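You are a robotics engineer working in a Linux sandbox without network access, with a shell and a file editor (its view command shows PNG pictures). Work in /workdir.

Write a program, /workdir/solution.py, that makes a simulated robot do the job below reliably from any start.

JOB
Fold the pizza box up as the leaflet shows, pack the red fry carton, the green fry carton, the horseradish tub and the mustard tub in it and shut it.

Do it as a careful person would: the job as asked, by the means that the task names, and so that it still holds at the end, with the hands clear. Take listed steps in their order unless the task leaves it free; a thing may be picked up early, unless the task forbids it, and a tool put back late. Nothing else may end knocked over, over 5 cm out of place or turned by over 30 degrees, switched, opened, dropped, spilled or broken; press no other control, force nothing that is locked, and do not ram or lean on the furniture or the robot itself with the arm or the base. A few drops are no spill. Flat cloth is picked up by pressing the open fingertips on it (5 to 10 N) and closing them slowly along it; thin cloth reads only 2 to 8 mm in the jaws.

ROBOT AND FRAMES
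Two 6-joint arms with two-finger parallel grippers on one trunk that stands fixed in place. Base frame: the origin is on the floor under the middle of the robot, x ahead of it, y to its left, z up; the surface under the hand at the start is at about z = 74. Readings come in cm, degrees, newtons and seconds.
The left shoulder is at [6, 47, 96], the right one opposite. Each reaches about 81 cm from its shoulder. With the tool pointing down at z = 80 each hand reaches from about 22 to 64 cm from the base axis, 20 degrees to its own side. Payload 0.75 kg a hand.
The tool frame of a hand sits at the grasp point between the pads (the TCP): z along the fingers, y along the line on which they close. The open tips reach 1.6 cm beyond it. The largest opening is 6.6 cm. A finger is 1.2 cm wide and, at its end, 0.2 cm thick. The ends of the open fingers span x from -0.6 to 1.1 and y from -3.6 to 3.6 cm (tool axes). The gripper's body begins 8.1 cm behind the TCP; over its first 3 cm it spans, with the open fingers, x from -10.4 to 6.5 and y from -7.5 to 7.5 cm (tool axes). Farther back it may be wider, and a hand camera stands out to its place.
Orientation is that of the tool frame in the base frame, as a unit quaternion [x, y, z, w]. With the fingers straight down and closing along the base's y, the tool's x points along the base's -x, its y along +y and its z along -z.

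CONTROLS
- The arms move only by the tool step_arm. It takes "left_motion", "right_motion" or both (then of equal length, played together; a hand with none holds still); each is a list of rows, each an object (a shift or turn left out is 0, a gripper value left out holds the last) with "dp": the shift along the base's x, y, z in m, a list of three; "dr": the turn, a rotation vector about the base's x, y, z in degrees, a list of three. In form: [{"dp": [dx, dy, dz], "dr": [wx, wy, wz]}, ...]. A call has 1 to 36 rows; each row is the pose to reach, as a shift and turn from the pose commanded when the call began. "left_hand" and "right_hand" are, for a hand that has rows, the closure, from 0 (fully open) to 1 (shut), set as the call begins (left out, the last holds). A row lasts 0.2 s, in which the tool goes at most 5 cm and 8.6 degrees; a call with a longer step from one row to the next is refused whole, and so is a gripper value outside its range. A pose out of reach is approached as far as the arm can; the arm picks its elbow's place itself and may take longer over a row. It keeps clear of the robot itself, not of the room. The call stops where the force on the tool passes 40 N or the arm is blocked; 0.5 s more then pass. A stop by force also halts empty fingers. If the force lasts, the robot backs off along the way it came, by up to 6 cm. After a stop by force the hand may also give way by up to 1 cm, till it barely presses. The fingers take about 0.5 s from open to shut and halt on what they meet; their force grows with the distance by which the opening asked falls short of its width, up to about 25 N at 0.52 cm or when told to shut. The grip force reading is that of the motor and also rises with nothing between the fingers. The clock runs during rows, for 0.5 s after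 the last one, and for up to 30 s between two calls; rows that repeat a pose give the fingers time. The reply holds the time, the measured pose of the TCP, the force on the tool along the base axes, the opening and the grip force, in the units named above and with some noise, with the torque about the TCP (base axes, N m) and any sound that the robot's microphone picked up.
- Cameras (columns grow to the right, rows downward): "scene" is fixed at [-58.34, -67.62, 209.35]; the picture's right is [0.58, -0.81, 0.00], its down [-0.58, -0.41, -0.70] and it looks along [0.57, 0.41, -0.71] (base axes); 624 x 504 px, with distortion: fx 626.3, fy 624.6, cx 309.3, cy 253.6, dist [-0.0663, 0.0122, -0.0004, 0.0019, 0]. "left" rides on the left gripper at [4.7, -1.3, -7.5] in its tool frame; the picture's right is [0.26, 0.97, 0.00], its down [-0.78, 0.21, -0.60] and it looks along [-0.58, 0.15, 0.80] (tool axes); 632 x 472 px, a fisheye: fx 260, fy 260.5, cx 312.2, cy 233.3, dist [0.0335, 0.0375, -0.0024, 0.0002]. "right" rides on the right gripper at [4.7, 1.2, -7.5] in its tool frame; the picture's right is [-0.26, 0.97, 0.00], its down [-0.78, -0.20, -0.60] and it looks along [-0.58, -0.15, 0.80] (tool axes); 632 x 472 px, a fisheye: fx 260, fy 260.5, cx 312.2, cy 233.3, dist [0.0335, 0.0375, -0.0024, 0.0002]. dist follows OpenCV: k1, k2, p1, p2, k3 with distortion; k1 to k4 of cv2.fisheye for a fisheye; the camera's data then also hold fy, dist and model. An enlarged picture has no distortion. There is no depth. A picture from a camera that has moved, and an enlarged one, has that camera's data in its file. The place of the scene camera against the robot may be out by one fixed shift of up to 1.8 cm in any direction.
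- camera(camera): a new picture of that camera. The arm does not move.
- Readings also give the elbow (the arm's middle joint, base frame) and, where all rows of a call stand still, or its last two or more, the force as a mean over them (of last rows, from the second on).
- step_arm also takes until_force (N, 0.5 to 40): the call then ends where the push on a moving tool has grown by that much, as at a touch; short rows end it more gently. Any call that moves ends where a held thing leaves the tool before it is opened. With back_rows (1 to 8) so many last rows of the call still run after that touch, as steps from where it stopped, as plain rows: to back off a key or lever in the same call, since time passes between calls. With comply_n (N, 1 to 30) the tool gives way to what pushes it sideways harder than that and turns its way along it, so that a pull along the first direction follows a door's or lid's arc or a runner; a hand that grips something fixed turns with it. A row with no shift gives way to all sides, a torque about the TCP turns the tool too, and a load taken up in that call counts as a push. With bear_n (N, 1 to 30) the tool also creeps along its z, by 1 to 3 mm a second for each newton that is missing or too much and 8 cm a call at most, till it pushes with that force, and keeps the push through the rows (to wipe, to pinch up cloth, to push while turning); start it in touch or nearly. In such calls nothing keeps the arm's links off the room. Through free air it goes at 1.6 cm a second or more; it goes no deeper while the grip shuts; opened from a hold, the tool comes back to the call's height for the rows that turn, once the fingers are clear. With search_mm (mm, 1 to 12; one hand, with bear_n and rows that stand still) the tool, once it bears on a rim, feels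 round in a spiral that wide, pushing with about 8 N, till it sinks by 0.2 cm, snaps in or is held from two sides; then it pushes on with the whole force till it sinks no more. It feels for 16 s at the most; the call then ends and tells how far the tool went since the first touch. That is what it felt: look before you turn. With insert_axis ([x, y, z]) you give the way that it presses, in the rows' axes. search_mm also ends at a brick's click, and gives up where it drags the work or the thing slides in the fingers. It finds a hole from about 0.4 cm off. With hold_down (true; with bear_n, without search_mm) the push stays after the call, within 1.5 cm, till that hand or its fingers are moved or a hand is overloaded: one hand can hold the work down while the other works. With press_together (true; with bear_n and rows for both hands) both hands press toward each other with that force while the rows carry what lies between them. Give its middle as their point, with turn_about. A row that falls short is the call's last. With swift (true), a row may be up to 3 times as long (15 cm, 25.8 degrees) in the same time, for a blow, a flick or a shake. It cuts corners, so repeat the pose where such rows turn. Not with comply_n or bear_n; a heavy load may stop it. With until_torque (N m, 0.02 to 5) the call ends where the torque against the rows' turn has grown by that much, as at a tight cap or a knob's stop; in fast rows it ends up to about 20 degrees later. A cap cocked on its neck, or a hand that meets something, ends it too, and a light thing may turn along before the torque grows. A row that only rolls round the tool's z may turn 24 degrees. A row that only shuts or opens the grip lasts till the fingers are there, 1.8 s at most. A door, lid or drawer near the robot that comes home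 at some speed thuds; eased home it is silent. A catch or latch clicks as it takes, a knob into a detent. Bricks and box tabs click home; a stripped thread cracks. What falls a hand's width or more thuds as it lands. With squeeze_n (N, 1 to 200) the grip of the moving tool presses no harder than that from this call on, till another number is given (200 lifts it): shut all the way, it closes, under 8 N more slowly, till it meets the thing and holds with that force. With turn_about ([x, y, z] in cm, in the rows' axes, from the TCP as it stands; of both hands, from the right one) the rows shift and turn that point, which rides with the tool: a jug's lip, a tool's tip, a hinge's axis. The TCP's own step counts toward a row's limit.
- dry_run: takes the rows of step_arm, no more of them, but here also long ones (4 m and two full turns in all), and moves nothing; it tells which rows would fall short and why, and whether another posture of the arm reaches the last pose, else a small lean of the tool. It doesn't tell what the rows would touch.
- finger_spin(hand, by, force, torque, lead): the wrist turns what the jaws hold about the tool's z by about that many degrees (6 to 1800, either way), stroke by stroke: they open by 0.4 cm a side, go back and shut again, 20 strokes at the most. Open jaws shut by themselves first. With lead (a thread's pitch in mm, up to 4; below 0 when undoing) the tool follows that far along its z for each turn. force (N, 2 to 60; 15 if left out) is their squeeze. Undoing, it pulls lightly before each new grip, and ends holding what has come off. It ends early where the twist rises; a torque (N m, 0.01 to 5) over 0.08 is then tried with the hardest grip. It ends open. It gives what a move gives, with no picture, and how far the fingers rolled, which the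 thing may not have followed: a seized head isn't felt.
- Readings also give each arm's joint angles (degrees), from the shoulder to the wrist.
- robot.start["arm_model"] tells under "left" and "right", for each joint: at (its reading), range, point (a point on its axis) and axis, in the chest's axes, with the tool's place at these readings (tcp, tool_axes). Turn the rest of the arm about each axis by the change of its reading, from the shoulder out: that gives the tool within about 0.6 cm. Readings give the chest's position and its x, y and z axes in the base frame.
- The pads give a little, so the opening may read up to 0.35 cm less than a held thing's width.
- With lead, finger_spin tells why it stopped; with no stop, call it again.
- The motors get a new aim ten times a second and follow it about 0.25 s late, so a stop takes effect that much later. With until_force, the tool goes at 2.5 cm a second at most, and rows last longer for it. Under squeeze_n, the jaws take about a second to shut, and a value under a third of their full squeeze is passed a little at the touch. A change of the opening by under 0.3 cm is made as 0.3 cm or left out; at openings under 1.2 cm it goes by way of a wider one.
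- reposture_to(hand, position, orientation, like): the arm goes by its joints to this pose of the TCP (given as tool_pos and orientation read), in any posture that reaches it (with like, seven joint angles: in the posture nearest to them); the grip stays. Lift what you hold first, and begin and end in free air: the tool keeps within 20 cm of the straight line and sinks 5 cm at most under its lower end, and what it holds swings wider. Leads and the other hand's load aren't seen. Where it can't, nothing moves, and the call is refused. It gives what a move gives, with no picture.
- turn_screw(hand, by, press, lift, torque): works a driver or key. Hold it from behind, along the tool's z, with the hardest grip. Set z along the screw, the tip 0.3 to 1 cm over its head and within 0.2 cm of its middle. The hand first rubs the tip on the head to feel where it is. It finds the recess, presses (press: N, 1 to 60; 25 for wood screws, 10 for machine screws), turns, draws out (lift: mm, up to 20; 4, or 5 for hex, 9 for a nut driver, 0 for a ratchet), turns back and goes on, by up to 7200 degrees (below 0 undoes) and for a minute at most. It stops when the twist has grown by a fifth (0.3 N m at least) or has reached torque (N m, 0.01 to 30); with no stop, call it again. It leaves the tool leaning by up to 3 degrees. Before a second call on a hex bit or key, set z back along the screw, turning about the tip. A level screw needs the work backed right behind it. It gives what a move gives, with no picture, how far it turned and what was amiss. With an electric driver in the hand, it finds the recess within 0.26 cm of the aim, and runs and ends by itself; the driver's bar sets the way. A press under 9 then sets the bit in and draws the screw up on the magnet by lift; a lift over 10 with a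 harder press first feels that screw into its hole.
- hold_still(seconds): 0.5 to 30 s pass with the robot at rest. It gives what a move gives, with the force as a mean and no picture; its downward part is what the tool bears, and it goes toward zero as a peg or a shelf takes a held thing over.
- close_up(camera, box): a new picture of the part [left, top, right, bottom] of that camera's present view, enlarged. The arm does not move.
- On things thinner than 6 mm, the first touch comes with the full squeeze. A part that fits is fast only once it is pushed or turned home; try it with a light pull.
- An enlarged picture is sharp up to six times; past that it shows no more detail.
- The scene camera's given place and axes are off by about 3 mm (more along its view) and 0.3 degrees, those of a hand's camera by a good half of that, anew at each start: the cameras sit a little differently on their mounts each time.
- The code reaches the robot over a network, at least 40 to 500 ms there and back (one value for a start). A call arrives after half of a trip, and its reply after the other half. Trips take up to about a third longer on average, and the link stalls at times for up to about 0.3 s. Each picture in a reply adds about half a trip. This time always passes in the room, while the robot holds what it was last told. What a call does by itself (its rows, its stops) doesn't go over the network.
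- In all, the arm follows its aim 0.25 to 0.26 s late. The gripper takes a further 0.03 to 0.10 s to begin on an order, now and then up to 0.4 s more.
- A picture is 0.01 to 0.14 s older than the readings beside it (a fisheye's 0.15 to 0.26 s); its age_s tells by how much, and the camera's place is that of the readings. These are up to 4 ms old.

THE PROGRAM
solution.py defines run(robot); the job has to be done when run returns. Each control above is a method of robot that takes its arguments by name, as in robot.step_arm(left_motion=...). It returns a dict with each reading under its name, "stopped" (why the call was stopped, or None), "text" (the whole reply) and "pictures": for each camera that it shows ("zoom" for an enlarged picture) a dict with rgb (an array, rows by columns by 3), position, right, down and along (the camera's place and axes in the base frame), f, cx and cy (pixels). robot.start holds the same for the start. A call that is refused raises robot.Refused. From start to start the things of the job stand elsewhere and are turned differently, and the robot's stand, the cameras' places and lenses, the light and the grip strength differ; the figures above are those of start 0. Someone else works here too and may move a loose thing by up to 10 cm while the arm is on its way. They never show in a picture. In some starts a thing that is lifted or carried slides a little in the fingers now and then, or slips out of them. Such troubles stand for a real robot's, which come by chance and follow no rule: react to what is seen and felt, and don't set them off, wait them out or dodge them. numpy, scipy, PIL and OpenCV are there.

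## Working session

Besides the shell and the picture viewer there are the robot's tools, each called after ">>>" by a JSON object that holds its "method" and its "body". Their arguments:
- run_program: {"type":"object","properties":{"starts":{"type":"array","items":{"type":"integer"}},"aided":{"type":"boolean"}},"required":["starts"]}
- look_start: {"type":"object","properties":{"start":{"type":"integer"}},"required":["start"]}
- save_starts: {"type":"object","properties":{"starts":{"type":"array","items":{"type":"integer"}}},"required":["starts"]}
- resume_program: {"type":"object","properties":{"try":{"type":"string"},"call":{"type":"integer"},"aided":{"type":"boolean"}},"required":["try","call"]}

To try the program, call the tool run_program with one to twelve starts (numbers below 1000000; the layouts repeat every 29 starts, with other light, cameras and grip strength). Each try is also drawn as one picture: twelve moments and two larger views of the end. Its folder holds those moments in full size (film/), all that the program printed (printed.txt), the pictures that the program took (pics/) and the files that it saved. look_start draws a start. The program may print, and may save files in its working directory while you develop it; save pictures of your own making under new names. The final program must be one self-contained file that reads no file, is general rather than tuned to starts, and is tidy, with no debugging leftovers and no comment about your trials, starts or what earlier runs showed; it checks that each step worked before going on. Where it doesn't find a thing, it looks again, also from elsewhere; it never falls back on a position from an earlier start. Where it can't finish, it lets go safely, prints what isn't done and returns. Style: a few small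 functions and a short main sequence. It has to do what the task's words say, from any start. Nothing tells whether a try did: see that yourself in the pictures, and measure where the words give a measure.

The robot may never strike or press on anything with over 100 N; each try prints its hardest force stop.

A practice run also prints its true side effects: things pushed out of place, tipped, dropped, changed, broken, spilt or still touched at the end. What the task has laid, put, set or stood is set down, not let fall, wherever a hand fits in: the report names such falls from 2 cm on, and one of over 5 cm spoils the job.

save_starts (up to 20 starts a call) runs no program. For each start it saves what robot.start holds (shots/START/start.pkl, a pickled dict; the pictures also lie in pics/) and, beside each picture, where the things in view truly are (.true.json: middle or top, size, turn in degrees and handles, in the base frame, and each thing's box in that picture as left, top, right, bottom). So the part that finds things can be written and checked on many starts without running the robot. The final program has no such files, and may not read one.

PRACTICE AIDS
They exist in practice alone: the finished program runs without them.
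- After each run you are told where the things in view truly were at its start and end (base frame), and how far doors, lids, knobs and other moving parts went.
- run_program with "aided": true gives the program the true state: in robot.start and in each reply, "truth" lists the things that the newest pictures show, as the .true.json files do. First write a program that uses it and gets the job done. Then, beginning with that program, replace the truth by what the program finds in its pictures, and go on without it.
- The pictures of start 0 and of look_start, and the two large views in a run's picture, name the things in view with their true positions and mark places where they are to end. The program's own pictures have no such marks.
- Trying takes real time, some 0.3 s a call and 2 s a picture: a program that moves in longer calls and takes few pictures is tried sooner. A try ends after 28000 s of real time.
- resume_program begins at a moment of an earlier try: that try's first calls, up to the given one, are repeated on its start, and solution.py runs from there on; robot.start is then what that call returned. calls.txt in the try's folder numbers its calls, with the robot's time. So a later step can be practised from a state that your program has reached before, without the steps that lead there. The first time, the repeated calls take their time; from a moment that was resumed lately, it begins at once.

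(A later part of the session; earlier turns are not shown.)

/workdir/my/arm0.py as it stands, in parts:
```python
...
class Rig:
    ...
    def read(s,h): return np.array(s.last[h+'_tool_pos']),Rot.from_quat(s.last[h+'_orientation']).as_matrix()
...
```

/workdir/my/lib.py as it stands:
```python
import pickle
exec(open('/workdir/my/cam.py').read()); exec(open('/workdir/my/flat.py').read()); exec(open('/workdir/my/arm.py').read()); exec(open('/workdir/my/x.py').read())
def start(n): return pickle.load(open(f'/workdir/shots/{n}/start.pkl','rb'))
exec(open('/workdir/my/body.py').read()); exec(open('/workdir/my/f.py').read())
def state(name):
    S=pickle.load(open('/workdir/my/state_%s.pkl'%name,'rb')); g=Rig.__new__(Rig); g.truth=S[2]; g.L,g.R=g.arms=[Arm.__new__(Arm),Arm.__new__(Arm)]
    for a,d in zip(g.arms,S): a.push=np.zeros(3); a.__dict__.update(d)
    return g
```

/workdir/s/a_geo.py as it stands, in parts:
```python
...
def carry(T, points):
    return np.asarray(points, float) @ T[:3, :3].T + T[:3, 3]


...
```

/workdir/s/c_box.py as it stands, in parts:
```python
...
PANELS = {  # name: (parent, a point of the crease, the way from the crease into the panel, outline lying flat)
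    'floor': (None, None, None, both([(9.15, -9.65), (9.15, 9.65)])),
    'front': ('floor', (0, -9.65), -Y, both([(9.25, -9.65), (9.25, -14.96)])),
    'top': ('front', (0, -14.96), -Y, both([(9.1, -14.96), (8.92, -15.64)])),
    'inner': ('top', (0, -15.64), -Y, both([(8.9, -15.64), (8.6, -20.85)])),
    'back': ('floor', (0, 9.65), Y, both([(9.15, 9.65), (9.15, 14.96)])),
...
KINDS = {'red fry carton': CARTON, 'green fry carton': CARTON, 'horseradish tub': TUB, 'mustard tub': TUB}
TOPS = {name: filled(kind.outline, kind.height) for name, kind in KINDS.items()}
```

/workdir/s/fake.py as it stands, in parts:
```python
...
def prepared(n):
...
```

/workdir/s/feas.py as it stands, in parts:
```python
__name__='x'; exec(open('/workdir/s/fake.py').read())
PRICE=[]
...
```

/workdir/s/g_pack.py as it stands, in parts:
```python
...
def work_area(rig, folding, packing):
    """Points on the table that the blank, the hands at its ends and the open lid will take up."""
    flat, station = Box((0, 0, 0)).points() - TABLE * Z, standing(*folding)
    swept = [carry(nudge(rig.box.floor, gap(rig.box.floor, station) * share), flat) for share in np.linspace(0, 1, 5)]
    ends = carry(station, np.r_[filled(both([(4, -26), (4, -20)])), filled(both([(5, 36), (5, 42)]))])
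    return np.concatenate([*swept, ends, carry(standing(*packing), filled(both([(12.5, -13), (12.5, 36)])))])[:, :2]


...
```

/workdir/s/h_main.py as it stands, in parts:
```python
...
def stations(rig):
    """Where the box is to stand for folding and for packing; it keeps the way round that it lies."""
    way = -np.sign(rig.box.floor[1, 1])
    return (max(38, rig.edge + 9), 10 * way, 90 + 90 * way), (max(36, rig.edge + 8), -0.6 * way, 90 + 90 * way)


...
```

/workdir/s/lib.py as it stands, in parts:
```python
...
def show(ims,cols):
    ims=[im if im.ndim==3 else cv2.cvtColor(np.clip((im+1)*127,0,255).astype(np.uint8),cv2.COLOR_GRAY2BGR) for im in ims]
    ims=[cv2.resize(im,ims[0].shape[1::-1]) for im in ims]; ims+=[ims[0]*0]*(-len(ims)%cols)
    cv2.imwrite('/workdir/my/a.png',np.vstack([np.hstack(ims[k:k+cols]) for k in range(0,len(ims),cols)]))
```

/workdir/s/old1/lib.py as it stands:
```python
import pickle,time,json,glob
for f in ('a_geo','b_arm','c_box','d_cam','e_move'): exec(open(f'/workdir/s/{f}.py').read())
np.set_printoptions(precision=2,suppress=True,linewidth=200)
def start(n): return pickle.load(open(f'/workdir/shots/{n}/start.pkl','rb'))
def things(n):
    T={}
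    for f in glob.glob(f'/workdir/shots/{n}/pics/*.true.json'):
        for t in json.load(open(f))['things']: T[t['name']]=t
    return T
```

```bash
cd /workdir/s; cat g_pack.py h_main.py i_run.py dev.py fake.py x1.py
```

```text
# ---------------------------------------------------------------- moving the things

def reach(arm, T):
    return np.linalg.norm((T[:3, 3] - arm.shoulder)[:2])


def nearer(rig, T):
    return min(rig.arms, key=lambda arm: reach(arm, T))


def gripping(T, spin, lean, flip):
    return T @ leaning(0.45 * Z, spin, lean, flip)


def transfer(rig, name, goal):
    """Carries a thing to the frame goal and sets it down; tells whether it arrived in the fingers."""
    kind, arm, things = KINDS[name], nearer(rig, rig.items[name]), around(rig, name)

    def ends(spin, end, lean, flip):
        return gripping(rig.items[name], spin, lean, flip), gripping(goal, end, lean, flip)

    def poses(*option, height=8):
        A, B = ends(*option)
        return [A, shifted(A, height * Z), shifted(B, height * Z), B]

    def cost(spin, end, lean, flip):
        tips = carry(ends(spin, end, lean, flip)[0], [(0.3, 3.8, 1), (0.3, -3.8, 1)])
        return lean / 15 + 2 * max(0, 2 - cdist(tips, things).min())

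    def free_way(height):
        A, B = poses(*option, height=height)[1:3]
        load = carry(inv(ends(*option)[0]) @ rig.items[name], TOPS[name] * (1, 1, 0))
        way = [nudge(A, gap(A, B) * share) for share in np.linspace(0, 1, 15)]
        return min(min(cdist(carry(T, load), things).min() - 0.7, room(rig, arm, q, things)) if q is not None else -9
                   for T, q in ((T, arm.solve(T)) for T in way))

    _, option = choose(rig, [arm], list(product(kind.turns, (0, 180), (0, 10, 20, 30), SIGNS)), poses, things, cost)
    height = max((3, 5, 7.5, 10, 13, 16), key=lambda height: min(1, free_way(height)) - height / 100)
    say('transfer', name, option, height, free_way(height))
    approach(rig, arm, lambda: shifted(ends(*option)[0], 5 * Z), OPEN, lambda: locate(rig, name, arm))
    start, up, over, end = poses(*option, height=height)
    rig.move(arm, [shifted(start, 2.5 * Z), start], speed=1.2, rest=1)
    rig.move(arm, [start], grip=0, squeeze_n=10, rest=6)
    tell(rig, 'gripped', arm.width)
    if abs(arm.width - kind.width + 0.2) < 0.5:
        rig.move(arm, [shifted(start, Z), up, over], speed=2, spin=5, rest=1)
        tell(rig, 'over', arm.width)
    arrived = abs(arm.width - kind.width + 0.2) < 0.5
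    if arrived:
        rig.settle(arm, over)
        rig.move(arm, [shifted(end, 1.5 * Z), (end, -Z)], speed=1.2, rest=2)
        rig.items[name] = goal
    T = arm.tool(arm.goal)
    rig.move(arm, [T, T, T, T, shifted(T, 7 * Z)], grip=kind.width + 0.8, squeeze_n=200, speed=1.5)
    locate(rig, name, arm)
    tell(rig, 'set down', arrived)
    return arrived


def work_area(rig, folding, packing):
    """Points on the table that the blank, the hands at its ends and the open lid will take up."""
    flat, station = Box((0, 0, 0)).points() - TABLE * Z, standing(*folding)
    swept = [carry(nudge(rig.box.floor, gap(rig.box.floor, station) * share), flat) for share in np.linspace(0, 1, 5)]
    ends = carry(station, np.r_[filled(both([(4, -26), (4, -20)])), filled(both([(5, 36), (5, 42)]))])
    return np.concatenate([*swept, ends, carry(standing(*packing), filled(both([(12.5, -13), (12.5, 36)])))])[:, :2]


def make_room(rig, name, area):
    """Brings a thing out of the work area and within easy reach, if it is not."""
    def good(T, margin):
        outline = carry(T, TOPS[name])[:, :2]
        return 27 < reach(arm, T) < 58 - margin and outline[:, 0].min() > rig.edge + margin and taken.query(outline)[0].min() > 1 + margin

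    for _ in range(5):
        T = rig.items[name]
        arm, taken = nearer(rig, T), cKDTree(area)
        if good(T, 0):
            return
        far = reach(arm, T) > 58
        taken = cKDTree(np.r_[area, clutter(rig, name)[:, :2], rig.barred])
        steps = product(range(-30, 31, 2), range(-30, 31, 2), (0,) if far or KINDS[name] is TUB else range(-90, 90, 15))
        spots = (pose(T[:3, 3] + (x, y, 0), turn(Z * yaw) @ T[:3, :3]) for x, y, yaw in sorted(steps, key=lambda step: np.hypot(*step[:2]) + abs(step[2]) / 30))
        goal = next((spot for spot in spots if good(spot, 1.2)), None)
        say('room', name, T[:2, 3], goal is not None and goal[:2, 3])
        if goal is None:
            return
        if not far:
            transfer(rig, name, goal)
        elif slide(rig, {arm: [KINDS[name].height * Z]}, lambda: rig.items[name], goal, 2.5, 3, lambda: locate(rig, name, arm)):
            rig.items[name] = goal
            locate(rig, name, arm)


def shove(rig, name, to):
    """Pushes a carton along the box's floor till its middle is at y = to."""
    start = carry(inv(rig.box.floor), rig.items[name][:3, 3])

    def at(lean, flip, y, height=1.0):
        return rig.box.floor @ leaning(np.array([start[0], y - 3.3, height]), 270, lean, flip)

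    arm = nearer(rig, rig.box.floor @ pose(-20 * Y))
    if arm is not nearer(rig, rig.box.floor @ pose(20 * Y)):
        park(rig, rig.other(arm))
    _, option = choose(rig, [arm], list(product((10, 15, 5, 20), SIGNS)), lambda *o: [at(*o, start[1] - 1, 7), at(*o, start[1] - 1), at(*o, to)],
                       around(rig), lambda lean, flip: abs(lean - 10) / 10)
    say('shove', option)
    approach(rig, arm, lambda: at(*option, start[1] - 1, 5), OPEN)
    rig.move(arm, [at(*option, start[1] - 1), at(*option, to)], speed=0.8, rest=2)
    rig.move(arm, [at(*option, to - 0.7), at(*option, to - 0.7, 7)], speed=1.5)
    rig.items[name] = shifted(rig.items[name], along_axes(rig.box.floor, Y * (to - start[1])))
    observe(rig, eyes=[arm])
    locate(rig, name, arm)
    tell(rig, 'shoved')


BERTHS = {  # name: (x, y, yaw) where it is set down in the box, and the y at which it is to end
    'red fry carton': (0, 3.5, 0, 6.3), 'green fry carton': (0, -0.9, 0, 0.9),
    'horseradish tub': (-3.7, -4.9, 90, -4.9), 'mustard tub': (3.7, -4.9, 90, -4.9)}


def pack(rig, name):
    """Sets a thing in the box and pushes it home."""
    x, y, yaw, home = BERTHS[name]

    def off():
        return carry(inv(rig.box.floor), rig.items[name][:3, 3]) - (x, home, CARD)

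    if np.abs(off()[:2]).max() > 4 or off()[2] > 1 or KINDS[name] is TUB:
        park(rig, rig.other(nearer(rig, rig.items[name])))
        transfer(rig, name, rig.box.floor @ pose((x, y, CARD), turn(Z * yaw)))
    if KINDS[name] is CARTON and np.abs(off()[:2]).max() < 4 and off()[1] < -0.5:
        shove(rig, name, home)
    return np.all(np.abs(off()) < (1.5, 0.8, 0.8))


# ---------------------------------------------------------------- the job

def ensure(rig, step, *arguments):
    """Does a step until it is seen to have worked."""
    for _ in range(3):
        steady(rig)
        done = step(rig, *arguments)
        tell(rig, 'DONE' if done else 'NOT DONE', step.__name__, arguments[-1])
        if done:
            return
    raise Failed(f'{arguments[-1]} did not come right')


def stations(rig):
    """Where the box is to stand for folding and for packing; it keeps the way round that it lies."""
    way = -np.sign(rig.box.floor[1, 1])
    return (max(38, rig.edge + 9), 10 * way, 90 + 90 * way), (max(36, rig.edge + 8), -0.6 * way, 90 + 90 * way)


def clear_table(rig):
    area = work_area(rig, *stations(rig))
    for name in sorted(KINDS, key=lambda name: -reach(nearer(rig, rig.items[name]), rig.items[name])):
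        make_room(rig, name, area)


def fold_base(rig, arm):
    drag(rig, arm, stations(rig)[0], 1.2)
    park(rig, arm)
    for s in (-arm.sign, arm.sign):
        ensure(rig, raise_side, arm, ('side', s))
    for s in (-arm.sign, arm.sign):
        ensure(rig, fold_ear, arm, ('front ear', s))
    ensure(rig, raise_front, arm, 'front')
    ensure(rig, roll_front, arm, 'inner')


def fold_lid(rig, arm):
    helper = rig.other(arm)
    drag(rig, helper, stations(rig)[0], 1.6)
    park(rig, arm)
    hold(rig, helper, (0, -1, 0.4), -Y, 15)
    for s in (arm.sign, -arm.sign):
        ensure(rig, push_ear, arm, ('back ear', s))
    ensure(rig, raise_lid, arm, 'back')
    hold(rig, helper, (0, 5, 0.4), -0.3 * Y, 20)
    for s in (arm.sign, -arm.sign):
        ensure(rig, fold_wing, arm, ('wing', s))
    hold(rig, helper, (0, -1, 0.4), -Y, 15)
    ensure(rig, fold_flap, arm, 'flap')


def fill(rig, arm):
    drag(rig, arm, stations(rig)[1], 1.2)
    for name in KINDS:
        ensure(rig, pack, name)


def run(robot):
    rig = Rig(robot)
    survey(rig)
    clear_table(rig)
    front = nearer(rig, rig.box.floor @ pose(-40 * Y))
    fold_base(rig, front)
    fold_lid(rig, rig.other(front))
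    fill(rig, front)
    ensure(rig, shut, rig.other(front), 'lid')
import pickle, os, time
np.set_printoptions(precision=2,suppress=True,linewidth=200)
NAMES={'front':'front wall','top':'wall top','inner':'inner wall','back':'back wall','lid':'lid','flap':'lid flap'}
for _s,_w in ((1,'right'),(-1,'left')):
    NAMES['side',_s]=_w+' side'; NAMES['wing',_s]=_w+' lid wing'; NAMES['front ear',_s]=_w+' front ear'; NAMES['back ear',_s]=_w+' back ear'
SHORT={k:(k if isinstance(k,str) else {'side':'S','wing':'W','front ear':'FE','back ear':'BE'}[k[0]]+'+-'[k[1]<0]) for k in NAMES}
TRUST=True
def say(*a):
    with open('res.txt','a') as f: print(*a,file=f)
class Spy:
    def __init__(s,robot,truth=None,n=0):
        s.r=robot; s.start=robot.start; s.Refused=robot.Refused; s.truth=truth or {}; s.n=n; s.k=0; s.see(robot.start)
    def see(s,r):
        s.fresh={t['name'].replace('pizza box ',''):t for t in r.get('truth',[])}; s.truth.update(s.fresh)
        for k,p in r.get('pictures',{}).items(): p['file']='%03d_%s'%(s.n*(r is not s.start),k); p['k']=s.k; s.k+=r is not s.start
        if 'clock' in r: s.clock=r['clock']
        if r.get('stopped'): say('STOP',r['stopped'][:110])
        for l in r.get('text','').split('\n'):
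            if any(w in l for w in ('sound','click','thud','heard','short','crack')): say('TEXT',l[:200])
        return r
    def __getattr__(s,k):
        def f(**kw):
            s.n+=1; return s.see(getattr(s.r,k)(**kw))
        return f
def truebox(rig):
    t=rig.robot.truth; b=t['pizza box']
    return Box((*b['centre'][:2],b['yaw']),{k:t[v]['now'] for k,v in NAMES.items() if v in t})
def trueitem(rig,name):
    t=rig.robot.truth[name]; was=rig.items.get(name,np.eye(4)); y0=np.degrees(np.arctan2(was[1,0],was[0,0]))
    return standing(*t['centre'][:2],y0+((t['yaw']-y0)%180-90)*(KINDS[name] is CARTON),t['foot_top_z'][0]-TABLE)
_was={}
def tell(rig,tag,*more):
    if 'pizza box' not in rig.robot.truth: return say(f"[{rig.robot.n} {rig.robot.clock:.0f}s]",tag,*more)
    b=rig.robot.truth['pizza box']; a=truebox(rig).angles
    say(f"[{rig.robot.n} {rig.robot.clock:.0f}s]",tag,*more,'|',*b['centre'],b['yaw'],b['tilt'] or '',*[f"{SHORT[k]}={v:.0f}" for k,v in a.items() if abs(v-_was.get(k,0))>1.5]); _was.update({k:v for k,v in a.items() if abs(v-_was.get(k,0))>1.5})
def tip(arm,H,off=0): return carry(inv(H),carry(arm.tool(),(0.27,off,1.6)))
def state(rig):
    d={k:v for k,v in rig.__dict__.items() if k not in ('robot','arms','box','greys','held','scene')}
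    d['items']=dict(d['items'])
    return dict(rig=d,arms=[dict(a.__dict__) for a in rig.arms],box=rig.box and (rig.box.place,rig.box.angles),greys={k and k.name:v for k,v in rig.greys.items()},
        held=rig.held and (rig.held[0].name,*rig.held[1:]),scene={**rig.scene,'rgb':rig.scene['rgb'].shape},truth=dict(rig.robot.truth),n=rig.robot.n)
def restore(S,robot=None):
    rig=Rig.__new__(Rig); rig.__dict__.update(S['rig']); rig.items=dict(rig.items); rig.robot=robot; rig.arms=[Arm.__new__(Arm),Arm.__new__(Arm)]
    for a,d in zip(rig.arms,S['arms']): a.__dict__.update(d)
    by={None:None,**{a.name:a for a in rig.arms}}
    rig.box=S['box'] and Box(*S['box']); rig.greys={by[k]:v for k,v in S['greys'].items()}; rig.held=S['held'] and (by[S['held'][0]],*S['held'][1:])
    rig.scene={**S['scene'],'rgb':np.zeros(S['scene']['rgb'],np.uint8)}
    return rig
def record(rig,kind,views=(),**k):
    with open('rec.pkl','ab') as f: pickle.dump(dict(kind=kind,views=[v.meta for v in views],**k),f)
def save(rig,tag):
    record(rig,'state',tag=tag,state=state(rig))
def records(run):
    out=[]
    with open(f'/workdir/runs/{run}/rec.pkl','rb') as f:
        while f.peek(1): out.append(pickle.load(f))
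    return out
def load(robot,run,n):
    S=[r['state'] for r in records(run) if r['kind']=='state' and r['state']['n']==n][-1]
    rig=restore(S,Spy(robot,S['truth'],n))
    if 'left_tool_pos' in robot.start: rig.note(robot.start)
    return rig
_view=View.__init__
def _init(s,rig,picture,arm=None):
    _view(s,rig,picture,arm); s.meta=dict(picture={k:v for k,v in picture.items() if k!='rgb'},arm=arm and arm.name,arms=[(a.q.copy(),a.width) for a in rig.arms])
View.__init__=_init
_track,_find,_fit,_chart,_ensure=track,find,fit,chart,ensure
def aided(rig): return 'pizza box' in rig.robot.truth
def track(rig,views,expect):
    S=state(rig)
    if aided(rig): rig.wait(0.5)
    fresh=dict(rig.robot.fresh); record(rig,'track',views,state=S,expect=expect,truth=fresh)
    if not (TRUST and aided(rig)):
        box=_track(rig,views,expect)
        if 'pizza box' in fresh:
            t=truebox(rig); d=box.place-t.place; d[2]=(d[2]+180)%360-180
            bad=[f"{SHORT[k]} {v:.0f}/{t.angles[k]:.0f}" for k,v in box.angles.items() if NAMES[k] in fresh and abs(v-t.angles[k])>8]
            if bad or np.abs(d).max()>1.2: say('  seen off',d,*bad)
        else: say('  seen',box.place,*[f"{SHORT[k]}={box.angles[k]:.0f}" for k in expect])
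        return box
    t=truebox(rig); rig.box=Box(t.place,{**rig.box.angles,**expect,**{k:v for k,v in t.angles.items() if NAMES[k] in fresh}})
    for k in expect:
        if NAMES[k] not in fresh: say('  no truth for',k)
    return rig.box
def find(rig,name,views,*area):
    S=state(rig); ok=_find(rig,name,views,*area)
    if aided(rig) and len(views)<6: rig.wait(0.5)
    record(rig,'find',views,state=S,name=name,area=area,truth=dict(rig.robot.truth),fresh=name in rig.robot.fresh)
    if aided(rig) and name in rig.robot.truth:
        T=trueitem(rig,name); t=rig.robot.truth[name]
        say('   true',t['centre'],t['tilt'] or '','in box',carry(inv(truebox(rig).floor),T[:3,3]),'off',gap(T,rig.items[name])[[0,1,5]] if ok else None,'' if name in rig.robot.fresh else 'stale')
        if TRUST: rig.items[name]=T; return True
    return ok
def fit(rig,views,reaches,place=(0,0,0),**k):
    if aided(rig) and len(views)>8: rig.box=Box(truebox(rig).place); place=(.03,.03,.2)
    return _fit(rig,views,reaches,place,**k)
def chart(rig,views):
    record(rig,'chart',views,state=state(rig)); rig.edge=20; _chart(rig,views)
def ensure(rig,step,*a):
    save(rig,step.__name__); say('--',rig.robot.n,step.__name__,a[-1]); _ensure(rig,step,*a)
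_note=Rig.note
def _logged(rig,reply):
    _note(rig,reply)
    if isinstance(rig.robot,Spy):
        with open('log.txt','a') as f: print(rig.robot.n,reply.get('clock'),*[f"{a.name[0]} {a.tool()[:3,3]} e{gap(a.tool(a.goal),a.tool()).round(1)} F{a.force.round()} w{a.width} |" for a in rig.arms],reply.get('stopped') or '',file=f)
    return reply
Rig.note=_logged
def peek(rig,arm):
    p=rig.look(arm.name); tell(rig,'peek',p['k'],arm.width)
main=job=run
def run(robot):
    try: main(Spy(robot))
    except Exception as e:
        import traceback; say('ERROR',repr(e)[:200],[(x.name,x.lineno) for x in traceback.extract_tb(e.__traceback__)][1:])
"""Offline stand-in: perfect arm, box that does what is expected."""
exec(open('/workdir/s/lib.py').read())
import traceback
class Fake:
    class Refused(Exception): pass
    def __init__(s,n): s.start=start(n); s.clock=0; s.rig=None; s.n=0; s.truth={}
    def reply(s):
        r={'stopped':None,'text':'click','clock':s.clock}; s.n+=1
        for a in s.rig.arms:
            q=np.zeros(7); q[JOINTS]=a.goal; r[a.name+'_joint angles']=q; r[a.name+'_wrist_force']=[0,0,0]; r[a.name+'_finger_gap']=a.width
        return r
    def step_arm(s,**k):
        for a in s.rig.arms:
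            if a.name+'_hand' in k: a.width={11:5.9,10:5.05}.get(k.get('squeeze_n'),OPEN*(1-k[a.name+'_hand']))
            rows=k.get(a.name+'_motion')
            if rows: n=len(rows)
        s.clock+=0.2*n+0.8; return s.reply()
    def hold_still(s,seconds): s.clock+=seconds; return s.reply()
    def reposture_to(s,**k): return s.reply()
def observe(rig,expect={},eyes=()):
    rig.box=rig.box.bent(expect); return rig.box
def locate(*a): pass
def tell(*a): pass
def save(*a): pass
LOG=[]
def say(*a):
    LOG.append(' '.join(map(str,a)))
Rig.note=_note
_choose=choose
def choose(rig,arms,options,poses,things,cost=lambda *o:0,alone=False):
    try: return _choose(rig,arms,options,poses,things,cost,alone)
    except Failed:
        R=[(a,trial(a,poses(*o))) for a,o in product(arms,options)]; R=[(a,r) for a,r in R if r is not None]
        if not R:
            k=max(next((k for k in range(1,len(P)+1) if trial(a,P[:k]) is None)) for a,P in ((a,poses(*o)) for a,o in product(arms,options)))
            raise Failed(f'no reach (pose {k-1})')
        raise Failed('no room: %d reach, things %.1f, with other arm %.1f'%(len(R),*[max(min(room(rig,a,q,things,OPEN,FINGERS,al) for q in r) for a,r in R) for al in (True,False)]))
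def prepared(n):
    f=Fake(n); rig=Rig(f); f.rig=rig; T=things(n); b=T['pizza box']; f.truth=T
    rig.box=Box((*b['centre'][:2],b['yaw']))
    for name in KINDS: rig.items[name]=trueitem(rig,name)
    fn=f'/tmp/chart{n}.pkl'
    if not os.path.exists(fn):
        rig.arms[0].error,rig.arms[1].error,rig.scene_error=pickle.load(open('/tmp/cal.pkl','rb'))[n]
        V=[View(rig,rig.scene)]+[View(rig,f.start['pictures'][a.name],a) for a in rig.arms]; _chart(rig,V)
        pickle.dump((rig.edge,rig.fixed,rig.barred),open(fn,'wb'))
    rig.edge,rig.fixed,rig.barred=pickle.load(open(fn,'rb'))
    for a in rig.arms: a.error=np.zeros(15)
    for a in rig.arms: park(rig,a)
    return rig
def where(e): return [(x.name,x.lineno) for x in traceback.extract_tb(e.__traceback__) if x.name not in ('<module>','ensure','job','work')]
def survey(rig): pass
def peek(*a): pass
def work(rig):
    global Rig
    keep=Rig; Rig=lambda robot: rig
    try: job(None)
    finally: Rig=keep
if __name__=='__main__':
  for n in map(int,[a for a in sys.argv[1:] if a!='-v']):
    t=time.time(); LOG.clear(); rig=prepared(n)
    try: work(rig); out=f'ok {rig.robot.clock:.0f}s {rig.robot.n} calls'
    except Failed as e: out=f'FAILED {e} {where(e)} {[l for l in LOG if l[:2]=="--"][-1:]}'
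    if '-v' in sys.argv: print('\n'.join(LOG))
    print(n,'edge',rig.edge,out,[l[5:8]+('!' if l.endswith('False') else '%.0f'%np.linalg.norm(np.diff(np.array(re.findall(r'-?[\d.]+',l),float).reshape(2,2),axis=0))) for l in LOG if l[:4]=='room'],'cpu',round(time.time()-t),flush=True)
def main(robot):
    rig=Rig(robot); survey(rig); tell(rig,'surveyed')
```

```bash
cd /workdir/s; cat d_cam.py d_fit.py e_survey.py lib.py
```

```text
# ---------------------------------------------------------------- pictures

def camera_pose(picture):
    return pose(picture['position'], Rotation.from_matrix(np.array([picture['right'], picture['down'], picture['along']]).T).as_matrix())


def project(picture, eye, points):
    """The pixels of points, seen from the camera pose eye."""
    x, y, z = np.moveaxis(carry(inv(eye), points), -1, 0)
    k = picture.get('dist')
    if picture.get('model') == 'fisheye':
        r = np.hypot(x, y) + 1e-9
        angle = np.arctan2(r, z)
        scale = angle * np.polyval([*k[::-1], 1], angle ** 2) / r
        u, v = x * scale, y * scale
    else:
        u, v = x / np.maximum(z, 1e-3), y / np.maximum(z, 1e-3)
        if k is not None:
            r2 = u * u + v * v
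            scale = np.polyval([k[4], k[1], k[0], 1], r2)
            u, v = u * scale + 2 * k[2] * u * v + k[3] * (r2 + 2 * u * u), v * scale + k[2] * (r2 + 2 * v * v) + 2 * k[3] * u * v
    return np.stack([picture['cx'] + picture['f'] * u, picture['cy'] + picture.get('fy', picture['f']) * v], -1)


def ramp(values, low, high):
    return np.clip((values - low) / (high - low), 0, 1)


def grid(middle=(52, 3), half=(40, 69), step=0.5, height=0.0):
    """Points over the table, x along the rows and y along the columns."""
    x, y = np.meshgrid(*[np.arange(m - h, m + h, step) for m, h in zip(middle, half)], indexing='ij')
    return np.dstack([x, y, np.full_like(x, TABLE + height)])


def sampled(image, pixels):
    pixels = np.asarray(pixels, np.float32)
    return cv2.remap(image, pixels[..., 0], pixels[..., 1], cv2.INTER_LINEAR) if pixels.size else pixels[..., 0]


class View:
    """A picture in colours relative to the table's grey, with the parts that the arms hide marked."""

    def __init__(self, rig, picture, arm=None):
        self.picture, self.arm, self.q = picture, arm, arm and arm.q.copy()
        self.aim(rig)
        logs = np.log(cv2.GaussianBlur(picture['rgb'].astype(np.float32), (0, 0), 0.7) + 3)
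        self.seen = self.unhidden(rig)
        if arm not in rig.greys:
            rig.greys[arm] = self.grey(logs)
        red, green, blue = np.moveaxis(logs - rig.greys[arm], -1, 0)
        self.warmth, self.redness, self.light, self.known = red - blue, red - green, green, {}

    def aim(self, rig):
        self.eye = self.arm.eye(self.q) if self.arm else nudge(camera_pose(self.picture), rig.scene_error)

    def pixels(self, points):
        return project(self.picture, self.eye, points)

    def unhidden(self, rig):
        seen = np.ones(self.picture['rgb'].shape[:2], np.float32)
        if self.arm:
            cv2.circle(seen, (int(self.picture['cx']), int(self.picture['cy'])), 500, 0, 2 * int(500 - 1.2 * self.picture['f']))
        for arm in rig.arms:
            spheres = arm.spheres(arm.q)[:FINGERS] if arm is self.arm else arm.body()
            local = carry(inv(self.eye), spheres[:, :3])
            for pixel, radius, point in zip(self.pixels(spheres[:, :3]), spheres[:, 3], local):
                distance = np.linalg.norm(point)
                if point[2] > 0.2 * distance:
                    cv2.circle(seen, tuple(pixel.astype(int).tolist()), int(self.picture['f'] * (radius + 0.1 + distance / 150) / distance), 0, -1)
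        return seen

    def grey(self, logs):
        """The table's colour: that of the coolest of the well lit parts before the robot."""
        pixels = self.pixels(grid((47, 9), (20, 45), 1))
        colours = sampled(logs, pixels)[sampled(self.seen, pixels) > 0.9]
        colours = colours[colours[:, 1] > np.percentile(colours[:, 1], 60) - 0.45]
        warmth = colours[:, 0] - colours[:, 2]
        return np.median(colours[np.abs(warmth - np.percentile(warmth, 20)) < 0.07], 0).astype(np.float32)

    def evidence(self, name):
        """From -1 (something else) over 0 (not known) to 1 (the named thing)."""
        if name in self.known:
            return self.known[name]
        warmth, redness, light = self.warmth, self.redness, self.light
        value = {'box': lambda: (2 * ramp(warmth, 0.1, 0.36) - 0.7) * ramp(light, -1.3, -0.9) - 0.3,
                 'table': lambda: 2 * ramp(np.abs(warmth), 0.22, 0.14) * ramp(np.abs(redness - warmth / 2), 0.08, 0.05)
                 * ramp(light, -0.75, -0.55) * ramp(light, 0.5, 0.35) - 1,
                 'pale': lambda: ramp(light, 0.05, 0.3) * ramp(np.abs(warmth), 0.4, 0.25),
                 'fries': lambda: 2 * ramp(warmth, 0.55, 0.85) * ramp(redness, 0.8, 0.6) - 1,
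                 'rim': lambda: ramp(redness, 0.55, 0.85) - ramp(redness, -0.15, -0.4),
                 'horseradish tub': lambda: 2 * ramp(light - warmth / 2, -0.2, 0.6) - 1,
                 'mustard tub': lambda: 2 * ramp(warmth - 2 * redness, 0.2, 0.45) * ramp(warmth, 0.2, 0.4) - 1}[name]()
        return self.known.setdefault(name, value * self.seen)

    def covered(self, outlines):
        mask = np.zeros(self.seen.shape, np.uint8)
        for outline in outlines:
            cv2.fillPoly(mask, [np.clip(self.pixels(outline) * 8, -1e5, 1e5).astype(np.int32)], 1, shift=3)
        return mask


def plan_view(views, name, points):
    """The evidence for a thing at a grid of points, as a mean over the views in which steep ones count most."""
    total, weight = 0, 1e-3
    for view in views:
        pixels, rays = view.pixels(points), view.eye[:3, 3] - points
        steep = (rays[..., 2] / np.linalg.norm(rays, axis=2)) ** 3
        total, weight = total + steep * sampled(view.evidence(name), pixels), weight + steep * sampled(view.seen, pixels)
    return total / weight


def search(image, points, outlines, yaws, gate=1):
    """The score and the place at which flat outlines best stand out from their surroundings in a plan view."""
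    step = points[1, 0, 0] - points[0, 0, 0]
    half = int((max(np.linalg.norm(outline, axis=1).max() for outline in outlines) + 2) / step)
    found = []
    for yaw in yaws:
        inside = np.zeros((8 * half + 4, 8 * half + 4), np.float32)
        for outline in outlines:
            cv2.fillPoly(inside, [np.round(4 * (outline @ turn(Z * yaw)[1::-1, :2].T / step + half) + 1.5).astype(np.int32)], 1)
        inside = cv2.resize(inside, None, fx=0.25, fy=0.25, interpolation=cv2.INTER_AREA)
        ring = cv2.dilate(inside, cv2.getStructuringElement(cv2.MORPH_ELLIPSE, (2 * int(1.5 / step) + 1,) * 2)) - inside
        scores = cv2.filter2D(image, -1, (inside / inside.sum() - ring / ring.sum()) / 2) * gate
        best = np.unravel_index(scores.argmax(), scores.shape)
        found.append((scores[best], (*points[best][:2], yaw)))
    return max(found)


def spot(views, name, points, gate=1):
    """The score and the place of a thing to pack whose top is in the plane of the points."""
    if KINDS[name] is TUB:
        return search(plan_view(views, name, points), points, [np.array(TUB.outline)], [0], gate)
    rim = cv2.blur(plan_view(views, 'rim', points), (int(8 / (points[1, 0, 0] - points[0, 0, 0])),) * 2)
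    fries, gate = plan_view(views, 'fries', points), gate * ramp(rim if 'red' in name else -rim, 0, 0.02)
    yaw = search(fries, points, [FRIES], range(0, 180, 10), gate)[1][2]
    return search(fries, points, [FRIES], range(yaw - 6, yaw + 7, 2), gate)


# ---------------------------------------------------------------- keeping track of the box

ARM_DOUBT = np.array([1, 1, 1, 3, 3, 4, .7, .7, .5, .15, .15, .15, .17, .17, .17])
SCENE_DOUBT = np.array([1, 1, 1, .3, .3, .3])


class Contour:
    """The box's outline as a view should show it, and the edges that the view does show within reach of it."""

    def __init__(self, box, view, reach):
        points, outward, normals = box.rim()
        origin, ways = view.eye[:3, 3], np.cross(outward, normals)
        across = np.cross(ways, points - origin)
        across *= (np.sign((across * outward).sum(1)) / np.linalg.norm(across, axis=1))[:, None]
        face = np.sign((across * normals).sum(1))[:, None] * CARD / 2
        points = points + face * normals
        free = np.isinf(box.depth(origin, points + 0.3 * across)) & np.isinf(box.depth(origin, points + 0.7 * across))
        pixels = view.pixels(points)
        free &= sampled(view.seen, pixels[None])[0] > 0.9
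        self.view, self.index, self.face, pixels = view, np.flatnonzero(free), face[free], pixels[free]
        along, out = (view.pixels(points[free] + 0.01 * way[free]) - pixels for way in (ways, across))
        normal = along[:, ::-1] * (1, -1) / np.linalg.norm(along, axis=1)[:, None]
        scale = 100 * (normal * out).sum(1)[:, None]
        self.gauge = normal / scale
        offsets = np.linspace(-1, 1, 41)
        lines = pixels[:, None] + (normal * scale)[:, None] * reach * offsets[:, None]
        window = (normal * np.sign(scale) * np.maximum(3, 0.25 * np.abs(scale)))[:, None]
        steps = sum(s * sampled(view.evidence('box'), lines - s * part * window) for s in SIGNS for part in (0.2, 0.5, 1)) / 3
        best = np.arange(len(pixels)), (steps - 0.1 * offsets ** 2).argmax(1)
        self.found, self.edges = steps[best] > 0.9, lines[best]

    def misses(self, rim):
        """How far each edge found lies from the outline."""
        pixels = self.view.pixels(rim[0][self.index] + self.face * rim[2][self.index])
        return ((pixels - self.edges) * self.gauge).sum(1)[self.found]


def fit(rig, views, reaches, place=(0, 0, 0), angles={}, arms=0.0, scene=0.0):
    """Lays the box's outline on its edges in the views by adjusting what is in doubt; gives each view's share that matches."""
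    parts = [rig.box.place, list(rig.box.angles.values()), rig.arms[0].error, rig.arms[1].error, rig.scene_error]
    looking = [arms * ARM_DOUBT * any(view.arm is arm for view in views) for arm in rig.arms]
    doubt = np.r_[place, [angles.get(name, 0) for name in CREASES], looking[0], looking[1], scene * SCENE_DOUBT]
    change = np.zeros(np.count_nonzero(doubt))

    def adjust(change):
        values = np.concatenate(parts)
        values[doubt > 0] += change * doubt[doubt > 0]
        where, folds, rig.arms[0].error, rig.arms[1].error, rig.scene_error = np.split(values, np.cumsum([len(part) for part in parts[:-1]]))
        rig.box = Box(where, zip(CREASES, folds))
        for view in views:
            view.aim(rig)
        return rig.box.rim()

    def residuals(change, scale):
        rim = adjust(change)
        misses = np.concatenate([contour.misses(rim) for contour in contours])
        return np.r_[np.sign(misses) * np.sqrt(np.log1p((misses / scale) ** 2)) / 2, change]

    rim = adjust(change)
    for reach in reaches:
        contours = [Contour(rig.box, view, reach) for view in views]
        change = least_squares(residuals, change, args=(reach / 4,), max_nfev=6).x
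        rim = adjust(change)
    return np.array([(np.abs(contour.misses(rim)) < 0.2).sum() / (len(contour.index) + 10) for contour in contours])


def close_view(rig, points, margin):
    """An enlarged scene picture of the given points."""
    eye = nudge(camera_pose(rig.scene), rig.scene_error)
    pixels = project(rig.scene, eye, points)
    margin *= rig.scene['f'] / np.linalg.norm(points.mean(0) - eye[:3, 3])
    size = np.array(rig.scene['rgb'].shape[1::-1])
    corners = np.r_[np.clip(pixels.min(0) - margin, 0, size - 60), np.clip(pixels.max(0) + margin, 60, size)]
    return View(rig, rig.robot.close_up(camera='scene', box=corners.astype(int).tolist())['pictures']['zoom'])


def hand_view(rig, arm):
    return View(rig, rig.look(arm.name), arm)


def observe(rig, expect={}, eyes=()):
    views = [close_view(rig, np.r_[rig.box.points(), rig.box.bent(expect).points()], 5)] + [hand_view(rig, arm) for arm in eyes]
    return track(rig, views, expect)


def track(rig, views, expect):
    rig.box = rig.box.bent(expect)
    return rig.box


# ---------------------------------------------------------------- finding everything

LEAFLET = np.array([(x - 1.5, y, min(2.2 * x, 4.5 * (20 - x))) for x in np.arange(0, 20, 0.8) for y in range(-21, 22, 2)])


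def find_blank(rig, views):
    """Searches for the flat blank either way round and keeps the one whose outline the views bear out."""
    image, outlines, found = plan_view(views, 'box', grid()), [np.array(panel[3]) for panel in PANELS.values()], []
    for first in (-90, 90):
        rig.box, rig.scene_error, rig.arms[0].error, rig.arms[1].error = (
            Box(search(image, grid(), outlines, range(first, first + 180, 6))[1]), np.zeros(6), np.zeros(15), np.zeros(15))
        share = fit(rig, views, (4, 3, 2, 1.2, 0.7, 0.4), (3, 3, 6), arms=1, scene=1).mean()
        found.append((share, rig.box, rig.scene_error, rig.arms[0].error, rig.arms[1].error))
    share, rig.box, rig.scene_error, rig.arms[0].error, rig.arms[1].error = max(found, key=lambda entry: entry[0])
    return share > 0.6


def calibrate(rig, views):
    """Looks at the blank from several postures, to learn how arms and cameras differ from their readings."""
    x, y = min(rig.box.place[0] - 6, 38), carry(rig.box.floor, 8 * Y)[1]
    for ahead, aside, up, tilt, yaw in ((0, 17, 12, 0, 65), (1, 15, 10, 30, 0), (3, 18, 11, 0, 100)):
        for arm in rig.arms:
            axes = turn(arm.sign * np.array([tilt, 0, yaw])) @ np.diag([-1.0, 1, -1])
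            travel(rig, arm, pose((x + ahead, y + 2 - arm.sign * aside, TABLE + up), axes))
            rig.wait(0.5)
            views.append(hand_view(rig, arm))
    views += overview(rig)
    views.append(close_view(rig, rig.box.points(), 3))
    return fit(rig, views, (2, 1.2, 0.7, 0.4, 0.3), (1, 1, 2), arms=1, scene=1)


def overview(rig, lookout=(27, 38)):
    """Views of the whole table, with the hands out of the way."""
    for arm in rig.arms:
        park(rig, arm, *lookout)
    halves = [close_view(rig, grid((52, 25 * s), (25, 25), 10).reshape(-1, 3), 12) for s in SIGNS]
    return halves + [hand_view(rig, arm) for arm in rig.arms]


def find(rig, name, views, *area):
    """Notes where a thing is, if the views show it in the given area."""
    kind, was = KINDS[name], rig.items.get(name, np.eye(4))
    score, (x, y, yaw) = spot(views, name, grid(*area, height=kind.height))
    if score > kind.score:
        yaw0 = np.degrees(np.arctan2(was[1, 0], was[0, 0]))
        inside = np.abs(carry(inv(rig.box.floor), (x, y, TABLE))[:2]).max() < 9
        rig.items[name] = standing(x, y, yaw0 + ((yaw - yaw0 + 90) % 180 - 90) * (kind is CARTON), CARD * inside)
    say('find', name, round(score, 2), np.array([x, y, yaw]))
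    return score > kind.score


def find_anywhere(rig, name):
    for lookout in ((27, 38), (40, 45), (38, 18)):
        if find(rig, name, overview(rig, lookout)):
            return
    raise Failed(f'the {name} is not to be seen')


def locate(rig, name, arm):
    """Looks for a thing from the hand that is over it, and further afield if it is not there."""
    views, middle = [hand_view(rig, arm)], rig.items[name][:2, 3]
    if not find(rig, name, views, middle, (10, 10), 0.2):
        views.append(close_view(rig, rig.items[name][None, :3, 3], 20))
        if not find(rig, name, views, middle, (20, 20), 0.4):
            find_anywhere(rig, name)


def chart(rig, views):
    """Notes the table's near edge, and all else that stands about as points to keep clear of."""
    points = grid(step=1)
    table, pale = (plan_view(views, name, points) for name in ('table', 'pale'))
    blank, things = (cKDTree(known[:, :2]).query(points[..., :2])[0] for known in (rig.box.points(), clutter(rig)))
    unknown = (blank > 1.5) & (things > 3.5)
    rows = np.array([row[35:-15][clear[35:-15]].mean() for row, clear in zip(table[:30], unknown)])
    rig.edge = points[np.argmax(rows[4:] + rows[3:-1] - rows[1:-3] - rows[:-4]) + 2, 0, 0] - 0.5
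    taken = (cv2.blur(table, (3, 3)) < -0.5) & unknown & (points[..., 0] > rig.edge + 2)
    foot = np.array(both([(1.5, -21), (1.5, 21)]))
    leaflet = carry(standing(*search(pale, points, [foot], range(-24, 25, 2))[1]), LEAFLET)
    rig.fixed = np.r_[leaflet, points[taken & (cv2.blur(pale, (3, 3)) < 0.3)][::2] + 3 * Z]
    rig.barred = np.r_[leaflet, points[taken | (points[..., 0] < rig.edge + 1)]][:, :2]


def survey(rig):
    views = [View(rig, rig.scene)] + [View(rig, rig.robot.start['pictures'][arm.name], arm) for arm in rig.arms]
    for _ in range(3):
        if find_blank(rig, views):
            shares = calibrate(rig, views)
            say('shares', shares, [a.error for a in rig.arms], rig.scene_error, rig.box.place)
            if np.median(shares) > 0.6:
                break
        views = overview(rig)
    else:
        raise Failed('the flat box is not to be seen')
    for name in KINDS:
        if not find(rig, name, views):
            find_anywhere(rig, name)
    chart(rig, views)


import pickle,time,json,glob,sys,re
for f in ('a_geo','b_arm','c_box','d_cam','d_fit','e_move','e_survey','f_fold','g_pack','h_main','i_run','dev'): exec(compile(open(f'/workdir/s/{f}.py').read(),f,'exec'))
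say=lambda *a: None
def start(n): return pickle.load(open(f'/workdir/shots/{n}/start.pkl','rb'))
def things(n):
    T={}
    for f in glob.glob(f'/workdir/shots/{n}/pics/*.true.json'):
        for t in json.load(open(f))['things']: T[t['name']]=t
    return T
_files={}
def picfile(run,p):
    if run not in _files: _files[run]=[(f,json.load(open(f))) for f in sorted(glob.glob(f'/workdir/runs/{run}/pics/*.json'),key=lambda f:int(f.split('/')[-1].split('_')[0])) if 'true' not in f]
    n,cam=p['file'].split('_'); n=int(n)
    if n==0: return f'/workdir/runs/{run}/pics/000_{cam}.png'
    return [f for f,j in _files[run] if not f.split('/')[-1].startswith('000')][p['k']][:-4]+'png'
def revive(run,r):
    rig=restore(r['state']); keep=[(a.q,a.width) for a in rig.arms]; V=[]
    for m in r['views']:
        for a,(q,w) in zip(rig.arms,m['arms']): a.q,a.width=q,w
        V.append(View(rig,{**m['picture'],'rgb':cv2.imread(picfile(run,m['picture']))[...,::-1]},{None:None,**{a.name:a for a in rig.arms}}[m['arm']]))
    for a,(q,w) in zip(rig.arms,keep): a.q,a.width=q,w
    return rig,V
def draw(rig,v,reach=.4,size=(400,300)):
    im=v.picture['rgb'][...,::-1].copy(); c=Contour(rig.box,v,reach); rim=rig.box.rim()
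    for p,f in zip(v.pixels(rim[0][c.index]+c.face*rim[2][c.index]),c.found): cv2.circle(im,tuple(p.astype(int).tolist()),2,(0,255,0) if f else (0,0,255),-1)
    return cv2.resize(im,size,interpolation=cv2.INTER_AREA)
def show(ims,cols):
    ims=[im if im.ndim==3 else cv2.cvtColor(np.clip((im+1)*127,0,255).astype(np.uint8),cv2.COLOR_GRAY2BGR) for im in ims]
    ims=[cv2.resize(im,ims[0].shape[1::-1]) for im in ims]; ims+=[ims[0]*0]*(-len(ims)%cols)
    cv2.imwrite('/workdir/my/a.png',np.vstack([np.hstack(ims[k:k+cols]) for k in range(0,len(ims),cols)]))
```

View /workdir/start0/pics/000_scene.png

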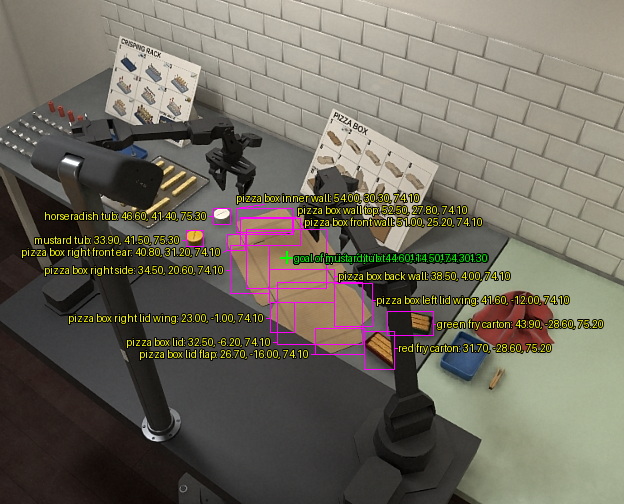

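```bash
cd /workdir/s; cat > plan.py <<'E'
import sys
argv=sys.argv[1:]; sys.argv=['x']; __name__='m'
exec(open('/workdir/s/fake.py').read())
def plan(rig,n,extra=[]):
    s=3.2; im=np.full((int(82*s),int(140*s),3),255,np.uint8)
    P=lambda p:(int((70-p[1])*s),int((92-p[0])*s))
    def dots(pts,c,r=1):
        for p in pts: cv2.circle(im,P(p),r,c,-1)
    dots(rig.barred,(225,225,225),2); dots(rig.fixed,(120,120,120))
    for pts,c in extra: dots(pts,c)
    for name,p in PANELS.items(): cv2.polylines(im,[np.array([P(q) for q in carry(rig.box.frames[name],np.c_[p[3],np.zeros(len(p[3]))])])],True,(40,90,140),1)
    for name,c in zip(KINDS,((0,0,255),(0,160,0),(200,0,200),(0,200,220))): dots(carry(rig.items[name],TOPS[name]),c,2)
    for a in rig.arms:
        for r in (27,58): cv2.circle(im,P(a.shoulder),int(r*s),(255,150,0),1)
    cv2.putText(im,str(n),(5,15),0,.5,(0,0,0)); cv2.rectangle(im,(0,0),im.shape[1::-1],(0,0,0))
    return im
if argv:
    ims=[]
    for n in map(int,argv):
        rig=prepared(n); ims.append(plan(rig,n,[(work_area(rig,*stations(rig))[::3],(180,230,255))]))
    show(ims,3)
E
python3 plan.py 0 1 2 3 6 7 8 13 14 15 16 17 21 28 26
```

```text
(no output)
```

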